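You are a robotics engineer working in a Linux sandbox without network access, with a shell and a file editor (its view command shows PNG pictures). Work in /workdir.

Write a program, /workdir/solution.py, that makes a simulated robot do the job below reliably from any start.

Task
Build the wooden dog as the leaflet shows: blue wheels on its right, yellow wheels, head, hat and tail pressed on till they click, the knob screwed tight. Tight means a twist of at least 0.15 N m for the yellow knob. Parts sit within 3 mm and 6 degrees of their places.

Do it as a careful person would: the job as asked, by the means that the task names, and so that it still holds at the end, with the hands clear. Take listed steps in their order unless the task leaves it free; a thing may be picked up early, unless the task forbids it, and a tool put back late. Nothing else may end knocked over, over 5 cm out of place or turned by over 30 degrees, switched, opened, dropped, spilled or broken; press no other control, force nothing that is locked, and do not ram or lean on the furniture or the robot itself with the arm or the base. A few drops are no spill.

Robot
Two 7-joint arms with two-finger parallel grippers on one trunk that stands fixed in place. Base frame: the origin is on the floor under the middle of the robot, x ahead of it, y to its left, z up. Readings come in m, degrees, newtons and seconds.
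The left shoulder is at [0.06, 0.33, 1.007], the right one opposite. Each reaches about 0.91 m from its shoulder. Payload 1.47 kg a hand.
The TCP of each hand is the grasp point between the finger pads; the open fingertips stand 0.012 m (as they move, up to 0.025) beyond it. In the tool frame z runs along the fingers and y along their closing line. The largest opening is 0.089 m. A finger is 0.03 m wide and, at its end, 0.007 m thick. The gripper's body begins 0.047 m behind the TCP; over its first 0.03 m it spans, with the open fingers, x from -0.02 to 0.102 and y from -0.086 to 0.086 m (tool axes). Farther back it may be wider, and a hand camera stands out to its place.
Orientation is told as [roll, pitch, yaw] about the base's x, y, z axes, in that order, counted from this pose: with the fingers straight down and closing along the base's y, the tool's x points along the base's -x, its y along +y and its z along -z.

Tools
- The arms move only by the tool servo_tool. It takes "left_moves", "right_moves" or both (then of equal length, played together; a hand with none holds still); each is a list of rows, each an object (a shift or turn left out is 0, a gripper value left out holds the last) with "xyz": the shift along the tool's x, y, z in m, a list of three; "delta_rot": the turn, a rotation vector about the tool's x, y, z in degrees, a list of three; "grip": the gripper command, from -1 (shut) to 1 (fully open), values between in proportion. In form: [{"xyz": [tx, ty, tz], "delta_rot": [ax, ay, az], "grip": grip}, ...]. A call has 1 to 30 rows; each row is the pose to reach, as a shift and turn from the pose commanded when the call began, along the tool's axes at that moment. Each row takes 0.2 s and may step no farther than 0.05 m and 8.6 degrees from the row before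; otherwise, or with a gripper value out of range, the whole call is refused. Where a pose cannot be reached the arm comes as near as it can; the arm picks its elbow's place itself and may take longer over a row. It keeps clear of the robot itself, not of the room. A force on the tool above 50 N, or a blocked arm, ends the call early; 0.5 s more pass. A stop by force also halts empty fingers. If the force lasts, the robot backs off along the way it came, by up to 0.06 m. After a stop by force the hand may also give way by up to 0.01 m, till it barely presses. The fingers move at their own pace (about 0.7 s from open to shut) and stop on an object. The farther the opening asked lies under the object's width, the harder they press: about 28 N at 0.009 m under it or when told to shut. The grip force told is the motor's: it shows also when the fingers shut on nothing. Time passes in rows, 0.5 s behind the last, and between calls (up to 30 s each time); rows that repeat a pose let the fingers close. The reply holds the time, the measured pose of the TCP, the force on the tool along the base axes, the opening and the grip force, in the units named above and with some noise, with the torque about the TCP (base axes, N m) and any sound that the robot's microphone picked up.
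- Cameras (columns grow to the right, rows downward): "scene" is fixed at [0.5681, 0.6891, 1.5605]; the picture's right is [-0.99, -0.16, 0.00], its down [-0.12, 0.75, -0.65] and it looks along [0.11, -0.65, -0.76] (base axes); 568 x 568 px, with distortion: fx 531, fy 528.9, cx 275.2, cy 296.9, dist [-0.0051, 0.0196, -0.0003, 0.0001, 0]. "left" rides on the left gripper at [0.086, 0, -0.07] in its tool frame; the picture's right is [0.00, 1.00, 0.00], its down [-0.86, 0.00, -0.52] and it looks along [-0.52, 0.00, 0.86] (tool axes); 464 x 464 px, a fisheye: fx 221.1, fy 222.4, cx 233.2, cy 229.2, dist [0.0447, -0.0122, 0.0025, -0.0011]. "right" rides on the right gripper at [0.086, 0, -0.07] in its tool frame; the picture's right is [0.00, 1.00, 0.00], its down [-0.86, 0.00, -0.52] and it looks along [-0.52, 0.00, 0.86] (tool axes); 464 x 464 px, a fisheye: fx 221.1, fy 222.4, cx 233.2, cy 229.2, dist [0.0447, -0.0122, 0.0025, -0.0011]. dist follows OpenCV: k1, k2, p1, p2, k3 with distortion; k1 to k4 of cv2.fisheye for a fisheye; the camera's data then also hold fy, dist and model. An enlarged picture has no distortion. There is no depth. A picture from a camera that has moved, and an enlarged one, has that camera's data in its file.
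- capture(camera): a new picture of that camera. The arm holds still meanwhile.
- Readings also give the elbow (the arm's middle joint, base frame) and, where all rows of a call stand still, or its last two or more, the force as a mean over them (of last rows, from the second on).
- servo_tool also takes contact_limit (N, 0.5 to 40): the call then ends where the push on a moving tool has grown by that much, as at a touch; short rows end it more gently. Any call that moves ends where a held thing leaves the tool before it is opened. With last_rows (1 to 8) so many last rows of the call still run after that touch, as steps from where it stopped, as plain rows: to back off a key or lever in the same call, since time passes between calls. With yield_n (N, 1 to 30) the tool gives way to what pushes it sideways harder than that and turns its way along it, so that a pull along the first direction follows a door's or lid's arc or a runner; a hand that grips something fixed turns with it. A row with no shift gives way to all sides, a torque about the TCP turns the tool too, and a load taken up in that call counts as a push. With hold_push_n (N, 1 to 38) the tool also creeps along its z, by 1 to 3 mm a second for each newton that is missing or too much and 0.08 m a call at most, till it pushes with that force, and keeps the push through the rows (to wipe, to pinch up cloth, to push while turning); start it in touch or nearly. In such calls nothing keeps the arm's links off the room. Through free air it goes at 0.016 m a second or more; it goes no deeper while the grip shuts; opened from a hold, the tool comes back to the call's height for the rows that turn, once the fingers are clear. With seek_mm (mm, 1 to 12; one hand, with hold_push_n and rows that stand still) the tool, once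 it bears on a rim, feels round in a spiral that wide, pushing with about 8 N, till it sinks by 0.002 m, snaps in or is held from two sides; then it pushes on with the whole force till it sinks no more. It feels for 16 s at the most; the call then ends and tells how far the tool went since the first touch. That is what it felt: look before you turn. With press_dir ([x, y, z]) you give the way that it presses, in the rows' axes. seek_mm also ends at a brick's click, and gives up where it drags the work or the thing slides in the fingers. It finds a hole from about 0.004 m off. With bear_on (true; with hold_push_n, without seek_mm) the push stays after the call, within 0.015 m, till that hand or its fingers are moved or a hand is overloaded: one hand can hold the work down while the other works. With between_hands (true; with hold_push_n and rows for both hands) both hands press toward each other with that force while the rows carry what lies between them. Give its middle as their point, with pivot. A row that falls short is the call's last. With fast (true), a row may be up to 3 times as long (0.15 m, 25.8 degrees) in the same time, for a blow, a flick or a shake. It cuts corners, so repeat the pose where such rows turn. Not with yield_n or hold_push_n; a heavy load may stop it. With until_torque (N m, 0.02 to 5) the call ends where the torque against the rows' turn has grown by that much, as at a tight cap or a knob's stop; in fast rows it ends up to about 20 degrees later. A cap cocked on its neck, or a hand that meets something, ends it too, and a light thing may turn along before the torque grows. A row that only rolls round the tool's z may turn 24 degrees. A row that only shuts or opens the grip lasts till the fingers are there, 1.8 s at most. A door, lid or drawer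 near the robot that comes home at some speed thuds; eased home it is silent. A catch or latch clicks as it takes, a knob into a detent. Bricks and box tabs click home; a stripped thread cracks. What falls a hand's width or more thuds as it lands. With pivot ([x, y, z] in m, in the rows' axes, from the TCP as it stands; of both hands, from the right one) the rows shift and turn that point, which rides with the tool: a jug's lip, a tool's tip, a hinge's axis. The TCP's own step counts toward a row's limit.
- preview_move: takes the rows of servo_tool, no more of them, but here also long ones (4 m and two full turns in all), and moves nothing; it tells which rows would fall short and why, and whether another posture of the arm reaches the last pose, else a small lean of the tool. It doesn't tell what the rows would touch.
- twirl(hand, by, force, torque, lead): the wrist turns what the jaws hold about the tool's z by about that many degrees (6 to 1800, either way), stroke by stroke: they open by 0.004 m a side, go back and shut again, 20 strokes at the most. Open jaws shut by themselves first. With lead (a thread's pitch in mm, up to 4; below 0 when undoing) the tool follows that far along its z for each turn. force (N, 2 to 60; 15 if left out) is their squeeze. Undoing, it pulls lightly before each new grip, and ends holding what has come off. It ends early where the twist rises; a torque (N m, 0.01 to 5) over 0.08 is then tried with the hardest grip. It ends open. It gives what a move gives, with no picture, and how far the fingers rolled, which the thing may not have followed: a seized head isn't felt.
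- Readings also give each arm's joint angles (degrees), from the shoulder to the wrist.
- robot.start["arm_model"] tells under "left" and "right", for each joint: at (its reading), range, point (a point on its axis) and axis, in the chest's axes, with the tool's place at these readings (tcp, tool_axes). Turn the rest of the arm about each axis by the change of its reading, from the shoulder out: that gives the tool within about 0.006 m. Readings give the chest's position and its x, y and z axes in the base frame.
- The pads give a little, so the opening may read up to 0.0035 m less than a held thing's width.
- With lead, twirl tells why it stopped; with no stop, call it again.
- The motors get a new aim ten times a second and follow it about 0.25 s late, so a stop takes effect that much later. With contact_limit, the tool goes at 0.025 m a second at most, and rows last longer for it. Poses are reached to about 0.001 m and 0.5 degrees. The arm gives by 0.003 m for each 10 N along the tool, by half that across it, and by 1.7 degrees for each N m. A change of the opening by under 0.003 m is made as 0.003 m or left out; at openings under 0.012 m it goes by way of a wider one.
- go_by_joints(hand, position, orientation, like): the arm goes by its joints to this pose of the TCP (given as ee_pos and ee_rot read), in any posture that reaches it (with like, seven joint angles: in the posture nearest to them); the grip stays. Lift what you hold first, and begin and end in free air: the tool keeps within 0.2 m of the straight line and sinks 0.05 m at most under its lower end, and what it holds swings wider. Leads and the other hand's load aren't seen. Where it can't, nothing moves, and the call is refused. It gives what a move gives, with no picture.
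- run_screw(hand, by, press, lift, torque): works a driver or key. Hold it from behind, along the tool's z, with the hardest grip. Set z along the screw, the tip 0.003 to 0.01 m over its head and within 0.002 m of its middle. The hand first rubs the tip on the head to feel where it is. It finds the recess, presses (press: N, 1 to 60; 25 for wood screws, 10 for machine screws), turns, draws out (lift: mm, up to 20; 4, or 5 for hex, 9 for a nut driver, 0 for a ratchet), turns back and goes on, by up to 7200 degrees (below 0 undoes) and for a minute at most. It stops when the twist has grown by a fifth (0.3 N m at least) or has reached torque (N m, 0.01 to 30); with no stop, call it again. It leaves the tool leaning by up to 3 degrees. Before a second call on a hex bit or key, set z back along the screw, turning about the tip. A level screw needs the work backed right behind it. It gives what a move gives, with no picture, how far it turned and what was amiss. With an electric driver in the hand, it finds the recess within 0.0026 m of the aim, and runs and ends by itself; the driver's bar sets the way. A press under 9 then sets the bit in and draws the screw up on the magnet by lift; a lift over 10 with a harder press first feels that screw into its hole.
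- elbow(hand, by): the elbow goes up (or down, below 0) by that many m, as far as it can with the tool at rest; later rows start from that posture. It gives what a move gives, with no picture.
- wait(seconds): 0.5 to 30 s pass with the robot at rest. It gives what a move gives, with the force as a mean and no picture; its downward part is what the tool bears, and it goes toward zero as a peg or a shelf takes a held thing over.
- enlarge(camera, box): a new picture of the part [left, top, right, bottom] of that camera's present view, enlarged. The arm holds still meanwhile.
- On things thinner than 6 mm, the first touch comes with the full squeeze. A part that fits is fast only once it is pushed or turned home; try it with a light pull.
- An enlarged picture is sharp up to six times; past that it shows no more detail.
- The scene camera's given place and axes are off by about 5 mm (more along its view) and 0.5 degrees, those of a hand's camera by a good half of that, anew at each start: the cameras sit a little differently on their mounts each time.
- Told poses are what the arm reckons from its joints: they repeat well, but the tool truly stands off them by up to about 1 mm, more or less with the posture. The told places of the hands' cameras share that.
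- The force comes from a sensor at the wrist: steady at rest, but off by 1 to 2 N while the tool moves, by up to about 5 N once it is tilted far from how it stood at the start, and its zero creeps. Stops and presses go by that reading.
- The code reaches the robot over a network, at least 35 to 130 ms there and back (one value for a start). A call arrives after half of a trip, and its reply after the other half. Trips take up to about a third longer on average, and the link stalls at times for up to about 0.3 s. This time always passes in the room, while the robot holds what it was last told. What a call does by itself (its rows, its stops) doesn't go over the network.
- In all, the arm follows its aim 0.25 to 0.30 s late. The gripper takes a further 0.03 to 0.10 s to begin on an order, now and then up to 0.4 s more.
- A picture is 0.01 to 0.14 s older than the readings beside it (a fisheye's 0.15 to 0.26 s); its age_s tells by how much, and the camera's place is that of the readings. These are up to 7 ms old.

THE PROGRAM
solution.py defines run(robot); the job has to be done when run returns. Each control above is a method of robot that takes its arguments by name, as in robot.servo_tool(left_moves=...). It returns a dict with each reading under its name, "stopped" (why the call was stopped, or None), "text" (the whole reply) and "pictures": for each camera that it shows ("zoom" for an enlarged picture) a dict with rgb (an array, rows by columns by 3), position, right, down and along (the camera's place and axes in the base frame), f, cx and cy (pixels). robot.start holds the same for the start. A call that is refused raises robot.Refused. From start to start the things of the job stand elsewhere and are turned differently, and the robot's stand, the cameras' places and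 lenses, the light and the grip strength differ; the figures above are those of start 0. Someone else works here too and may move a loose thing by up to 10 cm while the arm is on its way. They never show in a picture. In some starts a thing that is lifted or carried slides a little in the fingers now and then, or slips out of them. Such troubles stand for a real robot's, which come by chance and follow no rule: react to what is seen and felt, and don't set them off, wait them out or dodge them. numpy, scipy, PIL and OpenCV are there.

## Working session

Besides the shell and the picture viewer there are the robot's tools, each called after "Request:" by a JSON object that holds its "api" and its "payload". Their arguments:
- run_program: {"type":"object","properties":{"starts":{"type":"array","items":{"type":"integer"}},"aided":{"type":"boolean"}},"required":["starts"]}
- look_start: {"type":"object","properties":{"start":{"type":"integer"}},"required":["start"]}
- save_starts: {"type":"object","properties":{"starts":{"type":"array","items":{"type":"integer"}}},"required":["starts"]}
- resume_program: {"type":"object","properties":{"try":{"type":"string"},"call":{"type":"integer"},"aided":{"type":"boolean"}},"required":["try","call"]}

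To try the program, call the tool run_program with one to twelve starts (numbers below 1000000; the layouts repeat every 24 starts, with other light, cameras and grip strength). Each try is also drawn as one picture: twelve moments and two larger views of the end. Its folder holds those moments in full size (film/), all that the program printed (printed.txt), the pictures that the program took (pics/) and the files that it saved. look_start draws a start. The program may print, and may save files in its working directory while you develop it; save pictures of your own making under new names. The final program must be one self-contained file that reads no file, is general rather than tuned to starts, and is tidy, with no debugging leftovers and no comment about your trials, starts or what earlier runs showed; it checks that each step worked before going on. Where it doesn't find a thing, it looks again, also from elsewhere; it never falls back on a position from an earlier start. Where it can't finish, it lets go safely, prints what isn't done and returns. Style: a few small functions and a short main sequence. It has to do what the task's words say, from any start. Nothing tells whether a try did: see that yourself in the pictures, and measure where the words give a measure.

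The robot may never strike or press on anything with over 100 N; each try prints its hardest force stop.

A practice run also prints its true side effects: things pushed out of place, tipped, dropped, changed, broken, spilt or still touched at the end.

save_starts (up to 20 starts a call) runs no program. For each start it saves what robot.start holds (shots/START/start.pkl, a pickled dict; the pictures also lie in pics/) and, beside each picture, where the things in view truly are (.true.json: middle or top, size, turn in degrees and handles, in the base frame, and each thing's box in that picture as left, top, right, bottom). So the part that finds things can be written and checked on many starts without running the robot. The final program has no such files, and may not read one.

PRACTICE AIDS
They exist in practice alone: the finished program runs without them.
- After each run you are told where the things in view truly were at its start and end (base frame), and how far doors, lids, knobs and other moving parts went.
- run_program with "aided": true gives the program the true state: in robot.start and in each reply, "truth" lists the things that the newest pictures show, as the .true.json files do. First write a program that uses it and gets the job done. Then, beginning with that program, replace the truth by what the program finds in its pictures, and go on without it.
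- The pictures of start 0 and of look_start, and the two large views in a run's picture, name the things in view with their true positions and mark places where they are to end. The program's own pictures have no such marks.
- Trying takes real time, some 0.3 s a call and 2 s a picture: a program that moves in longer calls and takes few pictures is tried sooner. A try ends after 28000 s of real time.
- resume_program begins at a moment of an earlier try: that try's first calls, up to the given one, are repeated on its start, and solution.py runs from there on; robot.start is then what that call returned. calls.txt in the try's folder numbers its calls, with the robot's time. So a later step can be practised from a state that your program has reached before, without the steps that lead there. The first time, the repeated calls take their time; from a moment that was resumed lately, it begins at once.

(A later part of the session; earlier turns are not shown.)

Request:
{"api": "run_program", "payload": {"starts": [39,40,47]}}

```text
start 39: the program ran to its end; ended at 7 s after 3 calls; force stops 0; side effects: none; picture: runs/023_start39/film.png
truly, at the start (base frame, m): wooden dog body middle [0.667, 0.077, 0.751], turned -180.0 degrees; blue wheel with axle middle [0.546, 0.163, 0.742], turned -28.0 degrees; blue wheel with axle middle [0.539, 0.443, 0.747], turned 14.0 degrees; gold dog collar middle [0.491, 0.372, 0.71], turned -115.0 degrees; pair of dog ears middle [0.605, -0.005, 0.723], turned -120.0 degrees; green saddle middle [0.581, -0.259, 0.72], turned -98.0 degrees; little drum middle [0.632, -0.343, 0.723], turned 127.0 degrees; yellow wheel middle [0.62, 0.273, 0.717], turned 168.0 degrees; yellow wheel middle [0.585, 0.34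, 0.717], turned -90.0 degrees; wooden dog head middle [0.601, -0.179, 0.733], turned 63.0 degrees; yellow knob middle [0.698, -0.37, 0.721], turned 40.0 degrees; wooden dog tail middle [0.711, 0.457, 0.719], turned 86.0 degrees; little blue hat middle [0.713, -0.268, 0.723], turned 21.0 degrees; tray of dog parts middle [0.641, -0.245, 0.712], turned -90.0 degrees; tray of wheels middle [0.645, 0.34, 0.712], turned -90.0 degrees; blue cylinder block middle [0.858, -0.243, 0.724], turned -73.0 degrees
truly, at the end (base frame, m): wooden dog body middle [0.667, 0.077, 0.751], turned -180.0 degrees; blue wheel with axle middle [0.546, 0.163, 0.742], turned -28.0 degrees; blue wheel with axle middle [0.539, 0.443, 0.747], turned 14.0 degrees; gold dog collar middle [0.491, 0.372, 0.71], turned -115.0 degrees; pair of dog ears middle [0.605, -0.005, 0.723], turned -120.0 degrees; green saddle middle [0.581, -0.259, 0.72], turned -98.0 degrees; little drum middle [0.632, -0.343, 0.723], turned 127.0 degrees; yellow wheel middle [0.62, 0.273, 0.717], turned 168.0 degrees; yellow wheel middle [0.585, 0.34, 0.717], turned -90.0 degrees; wooden dog head middle [0.601, -0.179, 0.733], turned 63.0 degrees; yellow knob middle [0.698, -0.37, 0.721], turned 40.0 degrees; wooden dog tail middle [0.711, 0.457, 0.719], turned 86.0 degrees; little blue hat middle [0.713, -0.268, 0.723], turned 21.0 degrees; tray of wheels middle [0.645, 0.34, 0.712], turned -90.0 degrees; tray of dog parts middle [0.641, -0.245, 0.712], turned -90.0 degrees; glockenspiel mallet middle [0.762, -0.52, 0.713], turned -90.0 degrees
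       ~~~~^^^^^^^^^^^^^^^
  File "solution.py", line 1402, in _run
    if i < 1: log(robot.preview_move(**{arm.side + '_moves': [dict(xyz=[0, 0, -0.3], delta_rot=[0, 50, 0])]})['text'][:600])
                  ~~~~~~~~~~~~~~~~~~^^^^^^^^^^^^^^^^^^^^^^^^^^^^^^^^^^^^^^^^^^^^^^^^^^^^^^^^^^^^^^^^^^^^^^^^^
  File "solution.py", line 1340, in call
    log('     #%d t%.0f' % (self.n, out['clock']), name[:5], side[0], opts or '', 1000 * np.array(out[side + '_ee_pos']), 'F', out[side + '_wrist_force'], 'T', out[side + '_wrist_torque'],
                                    ~~~^^^^^^^^^
KeyError: 'clock'

start 40: the program ran to its end; ended at 8 s after 3 calls; force stops 0; side effects: none; picture: runs/023_start40/film.png
truly, at the start (base frame, m): wooden dog body middle [0.687, -0.088, 0.751], turned -18.0 degrees; blue wheel with axle middle [0.74, 0.082, 0.747], turned -18.0 degrees; blue wheel with axle middle [0.538, -0.017, 0.742], turned -118.0 degrees; gold dog collar middle [0.707, 0.299, 0.715], turned -26.0 degrees; pair of dog ears middle [0.739, -0.272, 0.727], turned -65.0 degrees; green saddle middle [0.613, -0.397, 0.72], turned 24.0 degrees; little drum middle [0.61, -0.57, 0.718], turned 80.0 degrees; yellow wheel middle [0.658, 0.121, 0.717], turned -30.0 degrees; yellow wheel middle [0.642, 0.195, 0.717], turned -89.0 degrees; wooden dog head middle [0.602, -0.195, 0.728], turned 78.0 degrees; yellow knob middle [0.693, -0.497, 0.721], turned -158.0 degrees; wooden dog tail middle [0.769, 0.242, 0.719], turned 175.0 degrees; little blue hat middle [0.75, -0.39, 0.723], turned -90.0 degrees; tray of dog parts middle [0.69, -0.39, 0.712], turned -90.0 degrees; tray of wheels middle [0.702, 0.197, 0.712], turned -89.0 degrees
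truly, at the end (base frame, m): wooden dog body middle [0.687, -0.088, 0.751], turned -18.0 degrees; blue wheel with axle middle [0.74, 0.082, 0.747], turned -18.0 degrees; blue wheel with axle middle [0.538, -0.017, 0.742], turned -118.0 degrees; gold dog collar middle [0.707, 0.299, 0.715], turned -26.0 degrees; pair of dog ears middle [0.739, -0.272, 0.727], turned -65.0 degrees; green saddle middle [0.613, -0.397, 0.72], turned 24.0 degrees; little drum middle [0.61, -0.57, 0.718], turned 80.0 degrees; yellow wheel middle [0.658, 0.121, 0.717], turned -30.0 degrees; yellow wheel middle [0.642, 0.195, 0.717], turned -89.0 degrees; wooden dog head middle [0.602, -0.195, 0.728], turned 78.0 degrees; yellow knob middle [0.693, -0.497, 0.721], turned -158.0 degrees; wooden dog tail middle [0.769, 0.242, 0.719], turned 175.0 degrees; little blue hat middle [0.75, -0.39, 0.723], turned -90.0 degrees; tray of dog parts middle [0.69, -0.39, 0.712], turned -90.0 degrees; tray of wheels middle [0.702, 0.197, 0.712], turned -89.0 degrees; middle birch drawer middle [0.681, -0.478, 0.591], slid to 0.0 (shut 0.0, open 0.304)
truly, parts that move: middle birch drawer slides from 0 (shut) to 304 (open) mm: 0 at the start, 0 to 0 on the way, 0 at the end
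       ~~~~^^^^^^^^^^^^^^^
  File "solution.py", line 1402, in _run
    if i < 1: log(robot.preview_move(**{arm.side + '_moves': [dict(xyz=[0, 0, -0.3], delta_rot=[0, 50, 0])]})['text'][:600])
                  ~~~~~~~~~~~~~~~~~~^^^^^^^^^^^^^^^^^^^^^^^^^^^^^^^^^^^^^^^^^^^^^^^^^^^^^^^^^^^^^^^^^^^^^^^^^
  File "solution.py", line 1340, in call
    log('     #%d t%.0f' % (self.n, out['clock']), name[:5], side[0], opts or '', 1000 * np.array(out[side + '_ee_pos']), 'F', out[side + '_wrist_force'], 'T', out[side + '_wrist_torque'],
                                    ~~~^^^^^^^^^
KeyError: 'clock'

start 47: the program ran to its end; ended at 7 s after 3 calls; force stops 0; side effects: none; picture: runs/023_start47/film.png
truly, at the start (base frame, m): wooden dog body middle [0.719, 0.107, 0.751], turned -104.0 degrees; blue wheel with axle middle [0.558, 0.158, 0.742], turned 75.0 degrees; blue wheel with axle middle [0.697, 0.375, 0.747], turned -7.0 degrees; gold dog collar middle [0.638, 0.495, 0.715], turned -103.0 degrees; pair of dog ears middle [0.528, -0.133, 0.727], turned -178.0 degrees; green saddle middle [0.632, -0.422, 0.715], turned 57.0 degrees; little drum middle [0.566, 0.039, 0.718], turned -11.0 degrees; yellow wheel middle [0.585, 0.3, 0.717], turned -90.0 degrees; yellow wheel middle [0.551, 0.373, 0.717], turned 93.0 degrees; wooden dog head middle [0.617, -0.071, 0.733], turned 154.0 degrees; yellow knob middle [0.724, -0.232, 0.721], turned 111.0 degrees; wooden dog tail middle [0.698, 0.447, 0.719], turned 49.0 degrees; little blue hat middle [0.693, -0.174, 0.723], turned 166.0 degrees; tray of dog parts middle [0.64, -0.19, 0.712], turned -90.0 degrees
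truly, at the end (base frame, m): wooden dog body middle [0.719, 0.107, 0.751], turned -104.0 degrees; blue wheel with axle middle [0.558, 0.158, 0.742], turned 75.0 degrees; blue wheel with axle middle [0.697, 0.375, 0.747], turned -7.0 degrees; gold dog collar middle [0.638, 0.495, 0.715], turned -103.0 degrees; pair of dog ears middle [0.528, -0.133, 0.727], turned -178.0 degrees; green saddle middle [0.632, -0.422, 0.715], turned 57.0 degrees; little drum middle [0.566, 0.039, 0.718], turned -11.0 degrees; yellow wheel middle [0.585, 0.3, 0.717], turned -90.0 degrees; yellow wheel middle [0.551, 0.373, 0.717], turned 93.0 degrees; wooden dog head middle [0.617, -0.071, 0.733], turned 154.0 degrees; yellow knob middle [0.724, -0.232, 0.721], turned 111.0 degrees; wooden dog tail middle [0.698, 0.447, 0.719], turned 49.0 degrees; little blue hat middle [0.693, -0.174, 0.723], turned 166.0 degrees; tray of wheels middle [0.645, 0.39, 0.712], turned -90.0 degrees; glockenspiel mallet middle [0.762, -0.47, 0.713], turned -90.0 degrees; tray of dog parts middle [0.64, -0.19, 0.712], turned -90.0 degrees
       ~~~~^^^^^^^^^^^^^^^
  File "solution.py", line 1402, in _run
    if i < 1: log(robot.preview_move(**{arm.side + '_moves': [dict(xyz=[0, 0, -0.3], delta_rot=[0, 50, 0])]})['text'][:600])
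                  ~~~~~~~~~~~~~~~~~~^^^^^^^^^^^^^^^^^^^^^^^^^^^^^^^^^^^^^^^^^^^^^^^^^^^^^^^^^^^^^^^^^^^^^^^^^
  File "solution.py", line 1340, in call
    log('     #%d t%.0f' % (self.n, out['clock']), name[:5], side[0], opts or '', 1000 * np.array(out[side + '_ee_pos']), 'F', out[side + '_wrist_force'], 'T', out[side + '_wrist_torque'],
                                    ~~~^^^^^^^^^
KeyError: 'clock'
```

```bash
cd /workdir && sed -i "s/log(robot.preview_move/log(robot.r.preview_move/" dev/x21.py && python dev/mk.py trace x21
```

```text
(no output)
```

Request:
{"api": "run_program", "payload": {"starts": [39,40]}}

```text
start 39: the program ran to its end; ended at 293 s after 83 calls; force stops 0; side effects: none; picture: runs/024_start39/film.png
truly, at the start (base frame, m): wooden dog body middle [0.667, 0.077, 0.751], turned -180.0 degrees; blue wheel with axle middle [0.546, 0.163, 0.742], turned -28.0 degrees; blue wheel with axle middle [0.539, 0.443, 0.747], turned 14.0 degrees; gold dog collar middle [0.491, 0.372, 0.71], turned -115.0 degrees; pair of dog ears middle [0.605, -0.005, 0.723], turned -120.0 degrees; green saddle middle [0.581, -0.259, 0.72], turned -98.0 degrees; little drum middle [0.632, -0.343, 0.723], turned 127.0 degrees; yellow wheel middle [0.62, 0.273, 0.717], turned 168.0 degrees; yellow wheel middle [0.585, 0.34, 0.717], turned -90.0 degrees; wooden dog head middle [0.601, -0.179, 0.733], turned 63.0 degrees; yellow knob middle [0.698, -0.37, 0.721], turned 40.0 degrees; wooden dog tail middle [0.711, 0.457, 0.719], turned 86.0 degrees; little blue hat middle [0.713, -0.268, 0.723], turned 21.0 degrees; tray of dog parts middle [0.641, -0.245, 0.712], turned -90.0 degrees; tray of wheels middle [0.645, 0.34, 0.712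], turned -90.0 degrees; blue cylinder block middle [0.858, -0.243, 0.724], turned -73.0 degrees
truly, at the end (base frame, m): wooden dog body middle [0.667, 0.077, 0.751], turned -180.0 degrees; blue wheel with axle middle [0.546, 0.163, 0.742], turned -28.0 degrees; blue wheel with axle middle [0.539, 0.443, 0.747], turned 14.0 degrees; gold dog collar middle [0.491, 0.372, 0.71], turned -115.0 degrees; pair of dog ears middle [0.605, -0.005, 0.723], turned -120.0 degrees; green saddle middle [0.581, -0.259, 0.72], turned -98.0 degrees; little drum middle [0.632, -0.343, 0.723], turned 127.0 degrees; yellow wheel middle [0.62, 0.273, 0.717], turned 168.0 degrees; yellow wheel middle [0.585, 0.34, 0.717], turned -90.0 degrees; wooden dog head middle [0.601, -0.179, 0.733], turned 63.0 degrees; yellow knob middle [0.698, -0.37, 0.721], turned 40.0 degrees; wooden dog tail middle [0.711, 0.457, 0.719], turned 86.0 degrees; little blue hat middle [0.713, -0.268, 0.723], turned 21.0 degrees; tray of wheels middle [0.645, 0.34, 0.712], turned -90.0 degrees; tray of dog parts middle [0.641, -0.245, 0.712], turned -90.0 degrees; glockenspiel mallet middle [0.762, -0.52, 0.713], turned -90.0 degrees
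truly, parts that move: top grey drawer slides from 0 (shut) to 296 (open) mm: 0 at the start, 0 to 0 on the way, 0 at the end; left birch drawer slides from 0 (shut) to 304 (open) mm: 0 at the start, 0 to 0 on the way, 0 at the end

start 40: the program ran to its end; ended at 306 s after 80 calls; force stops 0; side effects: none; picture: runs/024_start40/film.png
truly, at the start (base frame, m): wooden dog body middle [0.687, -0.088, 0.751], turned -18.0 degrees; blue wheel with axle middle [0.74, 0.082, 0.747], turned -18.0 degrees; blue wheel with axle middle [0.538, -0.017, 0.742], turned -118.0 degrees; gold dog collar middle [0.707, 0.299, 0.715], turned -26.0 degrees; pair of dog ears middle [0.739, -0.272, 0.727], turned -65.0 degrees; green saddle middle [0.613, -0.397, 0.72], turned 24.0 degrees; little drum middle [0.61, -0.57, 0.718], turned 80.0 degrees; yellow wheel middle [0.658, 0.121, 0.717], turned -30.0 degrees; yellow wheel middle [0.642, 0.195, 0.717], turned -89.0 degrees; wooden dog head middle [0.602, -0.195, 0.728], turned 78.0 degrees; yellow knob middle [0.693, -0.497, 0.721], turned -158.0 degrees; wooden dog tail middle [0.769, 0.242, 0.719], turned 175.0 degrees; little blue hat middle [0.75, -0.39, 0.723], turned -90.0 degrees; tray of dog parts middle [0.69, -0.39, 0.712], turned -90.0 degrees; tray of wheels middle [0.702, 0.197, 0.712], turned -89.0 degrees
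truly, at the end (base frame, m): wooden dog body middle [0.687, -0.088, 0.751], turned -18.0 degrees; blue wheel with axle middle [0.74, 0.082, 0.747], turned -18.0 degrees; blue wheel with axle middle [0.538, -0.017, 0.742], turned -118.0 degrees; gold dog collar middle [0.707, 0.299, 0.715], turned -26.0 degrees; pair of dog ears middle [0.739, -0.272, 0.727], turned -65.0 degrees; green saddle middle [0.613, -0.397, 0.72], turned 24.0 degrees; little drum middle [0.61, -0.57, 0.718], turned 80.0 degrees; yellow wheel middle [0.658, 0.121, 0.717], turned -30.0 degrees; yellow wheel middle [0.642, 0.195, 0.717], turned -89.0 degrees; wooden dog head middle [0.602, -0.195, 0.728], turned 78.0 degrees; yellow knob middle [0.693, -0.497, 0.721], turned -158.0 degrees; wooden dog tail middle [0.769, 0.242, 0.719], turned 175.0 degrees; little blue hat middle [0.75, -0.39, 0.723], turned -90.0 degrees; tray of dog parts middle [0.69, -0.39, 0.712], turned -90.0 degrees; tray of wheels middle [0.702, 0.197, 0.712], turned -89.0 degrees; middle birch drawer middle [0.681, -0.478, 0.591], slid to 0.0 (shut 0.0, open 0.304)
truly, parts that move: middle birch drawer slides from 0 (shut) to 304 (open) mm: 0 at the start, 0 to 0 on the way, 0 at the end; top grey drawer slides from 0 (shut) to 296 (open) mm: 0 at the start, 0 to 0 on the way, 0 at the end; left birch drawer slides from 0 (shut) to 304 (open) mm: 0 at the start, 0 to 0 on the way, 0 at the end
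```

```bash
cd /workdir; for s in 39 40; do d=$(ls -d runs/*_start$s | tail -1); grep -v "^     #" $d/log.txt | sed -E 's/ +/ /g; s/\(1 is at the shoulder\)//' | cut -c1-200 > /tmp/m$s.txt; done; head -8 /tmp/m39.txt; cat /tmp/m39.txt /tmp/m40.txt | grep -c MOVE; cat /tmp/m39.txt /tmp/m40.txt | grep -B1 -E "FIX|UNFLIP|REFUSED" | grep -v "^--" | head -70
```

```text
every row is in reach
MOVE l 0 from [-12 -9 -2 125 4 50 -15] to [ -60 -10 45 158 -27 -19 -153] easy [ -74 -12 55 156 -43 -20 -138] miss 1 t11 
MOVE l 1 from [ -60 -10 45 158 -27 -19 -153] to [-10 37 36 80 -22 70 36] easy [16 32 0 81 0 67 24] miss 1 t9 
MOVE l 2 from [-10 37 36 80 -22 70 36] to [ 13 31 -3 122 -23 -42 12] easy [-26 41 50 124 5 -37 -36] miss 1 t5 
MOVE l 3 from [ 13 31 -3 122 -23 -42 12] to [ 62 35 -28 92 4 30 26] easy [ 45 32 -9 92 -17 31 40] miss 1 t3 
MOVE l 4 from [ 62 35 -28 92 4 30 26] to [ 42 30 -53 134 -19 -36 36] easy [ 21 22 -25 135 1 -35 10] miss 2 t4 
MOVE l 5 from [ 42 30 -53 134 -19 -36 36] to [ -1 20 9 98 -3 61 -18] easy [ 6 20 0 98 0 62 -20] miss 1 t3 
MOVE l 6 from [ -1 20 9 98 -3 61 -18] to [ -9 -8 12 144 -83 16 -79] easy [ 113 28 -98 153 24 -4 -160] miss 1 t7 
88
MOVE l 9 from [-35 55 66 120 31 -55 -64] to [ -55 55 86 97 123 -68 -175] easy [ -8 0 3 130 15 39 -49] miss 1 t4 
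 UNFLIP [-20 0 15 130 15 39 -50]
MOVE l 19 from [ 85 59 -84 126 -44 -45 -92] to [ 71 68 -89 73 -119 -66 16] easy [-13 21 49 112 -56 48 -93] miss 1 t3 
 UNFLIP [-13 21 50 112 -57 48 -93]
MOVE r 0 from [-14 -9 1 125 4 50 -16] to [ 47 31 -2 94 143 7 -145] easy [ 16 38 34 113 11 -26 -30] miss 3 t138 
 FIX again [ 46 31 -1 94 142 7 -144] miss 1 
MOVE r 1 from [ 46 31 -1 94 142 7 -144] to [-20 28 -3 94 34 40 113] easy [-32 29 11 94 25 38 119] miss 4 t12 
 FIX again [-20 29 -3 93 34 40 113] miss 1 
MOVE r 13 from [ 45 54 -81 152 -30 -72 59] to [ 158 -22 -134 108 -11 44 154] easy [ 15 15 4 109 10 44 140] miss 3 t7 
 FIX again [ 157 -21 -134 109 -10 44 154] miss 1 
MOVE l 11 from [ -1 19 6 110 135 12 -143] to [ 3 62 59 46 117 -64 -152] easy [ 28 24 -9 104 4 23 1] miss 1 t2 
 UNFLIP [ 28 24 -8 104 4 23 1]
MOVE r 17 from [ 131 6 -129 144 164 27 15] to [ 154 -53 -107 80 124 -69 -154] easy [ 11 8 0 120 4 37 -13] miss 1 t8 
 UNFLIP [ 15 8 -4 120 5 37 -13]
```

```bash
cd /workdir; wc -l src/*; cat src/a_geo* src/b_parts*
```

```text
   85 src/a_geo.py
  101 src/b_parts.py
  169 src/c_vision.py
  206 src/d_arm.py
  118 src/e_bench.py
   64 src/f_search.py
  264 src/g_shop.py
  312 src/h_build.py
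 1319 total
"""Builds the wooden dog of the leaflet. Lengths are in mm, angles in degrees, poses are 4 x 4 matrices."""
from contextlib import suppress
from functools import cache, partial
from itertools import chain

import cv2
import numpy as np
from scipy.optimize import least_squares
from scipy.spatial import ConvexHull
from scipy.spatial.transform import Rotation

X, Y, Z = np.eye(3)
HERE, DOWN = np.eye(4), np.diag([-1.0, 1.0, -1.0, 1.0])
inv, norm = np.linalg.inv, np.linalg.norm


class Failed(Exception):
    """A step did not work."""


# ---------------------------------------------------------------- geometry

def shift(x=0.0, y=0.0, z=0.0):
    pose = np.eye(4)
    pose[:3, 3] = x, y, z
    return pose


def turn(axis, degrees=1.0):
    pose = np.eye(4)
    pose[:3, :3] = cv2.Rodrigues(np.radians(np.multiply(axis, degrees)))[0]
    return pose


def nudge(six):
    return shift(*six[:3]) @ turn(six[3:])


def apart(a, b):
    """The shift and the turn that lead from pose a to pose b, in a's axes."""
    step = inv(a) @ b
    return np.r_[step[:3, 3], Rotation.from_matrix(step[:3, :3]).as_rotvec(degrees=True)]


def carry(pose, points):
    return points @ pose[:3, :3].T + pose[:3, 3]


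class Solid:
    """A convex piece of one paint."""

    def __init__(self, paint, points, at=HERE):
        self.paint, self.points = paint, carry(at, np.array(points, float))
        self.planes = np.unique(ConvexHull(self.points).equations.round(5), axis=0)

    def depth(self, eye, rays):
        slope = rays @ self.planes[:, :3].T + 1e-12
        reach = -(self.planes[:, :3] @ eye + self.planes[:, 3]) / slope
        near, far = np.where(slope < 0, reach, 0).max(1), np.where(slope > 0, reach, np.inf).min(1)
        return np.where(near < far, near, np.inf)


def lathe(paint, profile, at=HERE):
    around = np.radians(np.arange(0, 360, 10))
    return Solid(paint, [(r * np.cos(a), r * np.sin(a), z) for r, z in profile for a in around], at)


def puck(paint, radius, low, high, chamfer=0.0, at=HERE):
    return lathe(paint, [(radius - chamfer, low), (radius, low + chamfer), (radius, high - chamfer), (radius - chamfer, high)], at)


def spot(paint, radius, at):
    return puck(paint, radius, -0.1, 0.1, at=at)


def ball(paint, radius, at):
    return lathe(paint, [(radius * np.sin(a), radius * np.cos(a)) for a in np.radians(np.arange(10, 180, 20))], at)


def block(paint, low, high, rounding=0.0):
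    corners = np.array([(x, y, z) for x in (-1, 1) for y in (-1, 1) for z in (-1, 1)])
    bulge = np.array([(x, y, z) for x in (0, 1, 2) for y in (0, 1, 2) for z in (0, 1, 2) if 2 in (x, y, z)])
    bulge = rounding * (bulge / norm(bulge, axis=1)[:, None] - 1)
    middle, half = np.add(high, low) / 2, np.abs(np.subtract(high, low)) / 2
    return Solid(paint, (middle + corners[:, None] * (half + bulge)).reshape(-1, 3))


# ---------------------------------------------------------------- the parts
# Each part's frame has its origin under its middle, x towards the dog's nose and z up.

def ear(side):
    outline = (10.3, 0), (15, 5), (15, 11), (11.7, 34)
    return Solid("brown", [(end * x, side * y, z) for end in (-1, 1) for y in (24.4, 29.2) for x, z in outline])


SHAPES = {
    "body": [block("red", (-90, -24, 0), (90, 24, 50), 5), puck("wood", 10, 50, 60, at=shift(66)),
             block("wood", (61, -5, 60), (71, 5, 71.5)), puck("wood", 4, 50, 92, at=shift(-8)),
             puck("wood", 4, 50, 61, at=shift(-74)),
             *(spot("hole", 4.4, shift(x, y, 12) @ turn(X, 90)) for x in (-60, 60) for y in (-24, 24))],
    "blue wheel": [puck("blue", 24, 0, 14, 2.5), puck("wood", 4, 14, 64), puck("wood", 3, 63, 74, 1)],
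    "yellow wheel": [puck("yellow", 24, 0, 14, 2.5), spot("white", 8, shift(z=14))],
    "saddle": [block("green", (-25, -29, 16), (25, 29, 21), 1.5), block("green", (-25, -29, 0), (25, -24.6, 20), 1.5),
               block("green", (-25, 24.6, 0), (25, 29, 20), 1.5), spot("hole", 4.4, shift(z=21))],
    "drum": [puck("white", 19.85, 0, 26), puck("blue", 19.9, 1.2, 3.9), puck("blue", 19.9, 22.1, 24.8),
             spot("white", 19, shift(z=25.9)), spot("hole", 4.4, shift(z=26.1))],
    "knob": [lathe("yellow", [(12.3, 0), (13.7, 1.4), (13.7, 15.5), (11.5, 19), (7, 22), (1, 23)])],
    "collar": [puck("gold", 19, 0, 10, 1.8), spot("hole", 10.1, shift(z=10))],
    "head": [block("red", (-24, -23, 0), (24, 23, 42), 7), block("white", (16, -15, 2.5), (44, 15, 23), 7),
             puck("wood", 3.2, 42, 57), ball("hole", 5, shift(42.5, 0, 17)),
             ball("hole", 4.7, shift(22, -10.7, 29.5)), ball("hole", 4.7, shift(22, 10.7, 29.5))],
    "ears": [block("brown", (-11.7, -29.2, 30), (11.7, 29.2, 35), 1), ear(1), ear(-1), spot("hole", 4, shift(z=35))],
    "hat": [lathe("blue", [(10.2, 0), (11.8, 1.6), (11.8, 17.2), (10.7, 18.3)]), ball("yellow", 3.85, shift(z=21.4))],
    "tail": [lathe("red", [(10, 0), (10, 15.4), (5.1, 35)]), ball("white", 7.6, shift(z=40.6))],
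}

# The ways in which a part can lie: the usual ones, and those after a fall.
LYING, FLIPPED, TIPPED = turn(X, 90), turn(X, 180), turn(Y, 90)
RESTS = {
    "body": ([HERE, LYING], [inv(LYING)]),
    "blue wheel": ([HERE], [turn(Y, 109)]),
    "yellow wheel": ([HERE], [FLIPPED, TIPPED]),
    "saddle": ([HERE], [FLIPPED, LYING, TIPPED]),
    "drum": ([HERE], [TIPPED]),
    "knob": ([HERE], [TIPPED]),
    "collar": ([HERE], [TIPPED]),
    "head": ([HERE, LYING, inv(LYING)], [inv(TIPPED)]),
    "ears": ([HERE], [FLIPPED, LYING, turn(Y, 98)]),
    "hat": ([HERE], [TIPPED]),
    "tail": ([HERE, turn(Y, 96)], []),
}
CORNERED = "body", "saddle", "head", "ears"

# Where a part may be pinched: a frame whose z points to the hand, the width there, turns about that z, and a cost.
ALL_ROUND, ACROSS, LENGTHWISE = range(0, 360, 15), (0, 180), (90, 270)
PINCHES = {
    "body": [(shift(-8, 0, 75), 8, ALL_ROUND, 0)],
    "post": [(shift(-8, 0, 77), 8, LENGTHWISE, 0)],
    "lying body": [(shift(x, 6, 25) @ inv(LYING), 50, ACROSS, cost) for x, cost in ((16, 0), (-32, 1.5))],
    "blue wheel": [(shift(z=44), 8, ALL_ROUND, 0)],
    "yellow wheel": [(shift(z=7), 48, ALL_ROUND, 0)],
    "saddle": [(shift(z=14), 58, ACROSS, 0), (shift(z=18), 50, LENGTHWISE, 1)],
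    "drum": [(shift(z=15), 40, ALL_ROUND, 0)],
    "knob": [(shift(z=11), 27.5, ALL_ROUND, 0)],
    "collar": [(shift(z=6), 38, ALL_ROUND, 0)],
    "head": [(shift(z=24), 46, ACROSS, 0), (shift(11.5, 0, 17), 71, LENGTHWISE, 0.5)],
    "ears": [(shift(z=24), 58.4, ACROSS, 0), (shift(z=32), 23.4, LENGTHWISE, 1)],
    "hat": [(shift(z=11), 23.6, ALL_ROUND, 0)],
    "tail": [(shift(z=11), 20, ALL_ROUND, 0)],
    "lying tail": [(shift(z=11), 20, ACROSS, 0), (shift(z=24) @ turn(Y, -90), 48, LENGTHWISE, 0),
                   (shift(z=24) @ turn(Y, -96), 48.5, (75, 90, 105, 255, 270, 285), 0.5),
                   (shift(z=22) @ turn(Y, -96), 48, (60, 120, 240, 300), 2), (shift(z=20) @ turn(Y, -96), 43.5, (45, 135, 225, 315), 3)],
}

# Where a part belongs in the body's frame, and how far above that its hole meets the peg.
WHEEL_SEATS = {kind: [shift(x, y, 12) @ turn(X, -90) for x in (60, -60)] for kind, y in (("blue wheel", -38), ("yellow wheel", 26))}
SEATS = {"saddle": (shift(-8, 0, 34), 42), "drum": (shift(-8, 0, 55), 37), "knob": (shift(-8, 0, 81), 11),
         "collar": (shift(66, 0, 50), 21.5), "head": (shift(66, 0, 60), 11.5), "ears": (shift(66, 0, 72), 30),
         "hat": (shift(66, 0, 107), 10), "tail": (shift(-74, 0, 50), 11)}


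class Thing:
    def __init__(self, kind, pose=HERE):
        self.kind, self.pose, self.solids, self.paints = kind, pose, list(SHAPES[kind]), {SHAPES[kind][0].paint}

    def add(self, kind, seat):
        self.solids += [Solid(solid.paint, solid.points, seat) for solid in SHAPES[kind]]
        self.paints.add(SHAPES[kind][0].paint)

    def placed(self):
        return [(solid, self.pose) for solid in self.solids]

    def points(self, pose=None):
        return carry(self.pose if pose is None else pose, np.concatenate([solid.points for solid in self.solids]))

    def middle(self):
        return carry(self.pose, self.solids[0].points.mean(0))

    def pinch(self, pose=None):
        lying = (self.pose if pose is None else pose)[2, 2] < 0.7 and "lying " + self.kind in PINCHES
        return "lying " * int(lying) + self.kind

    def alike(self, pose):
        """The pose and those that differ only by the part's symmetry."""
        step = 15 if self.kind not in CORNERED else 180 if self.kind in ("saddle", "ears") else 360
        return np.array([pose @ turn(Z, yaw) for yaw in range(0, 360, step)])
```

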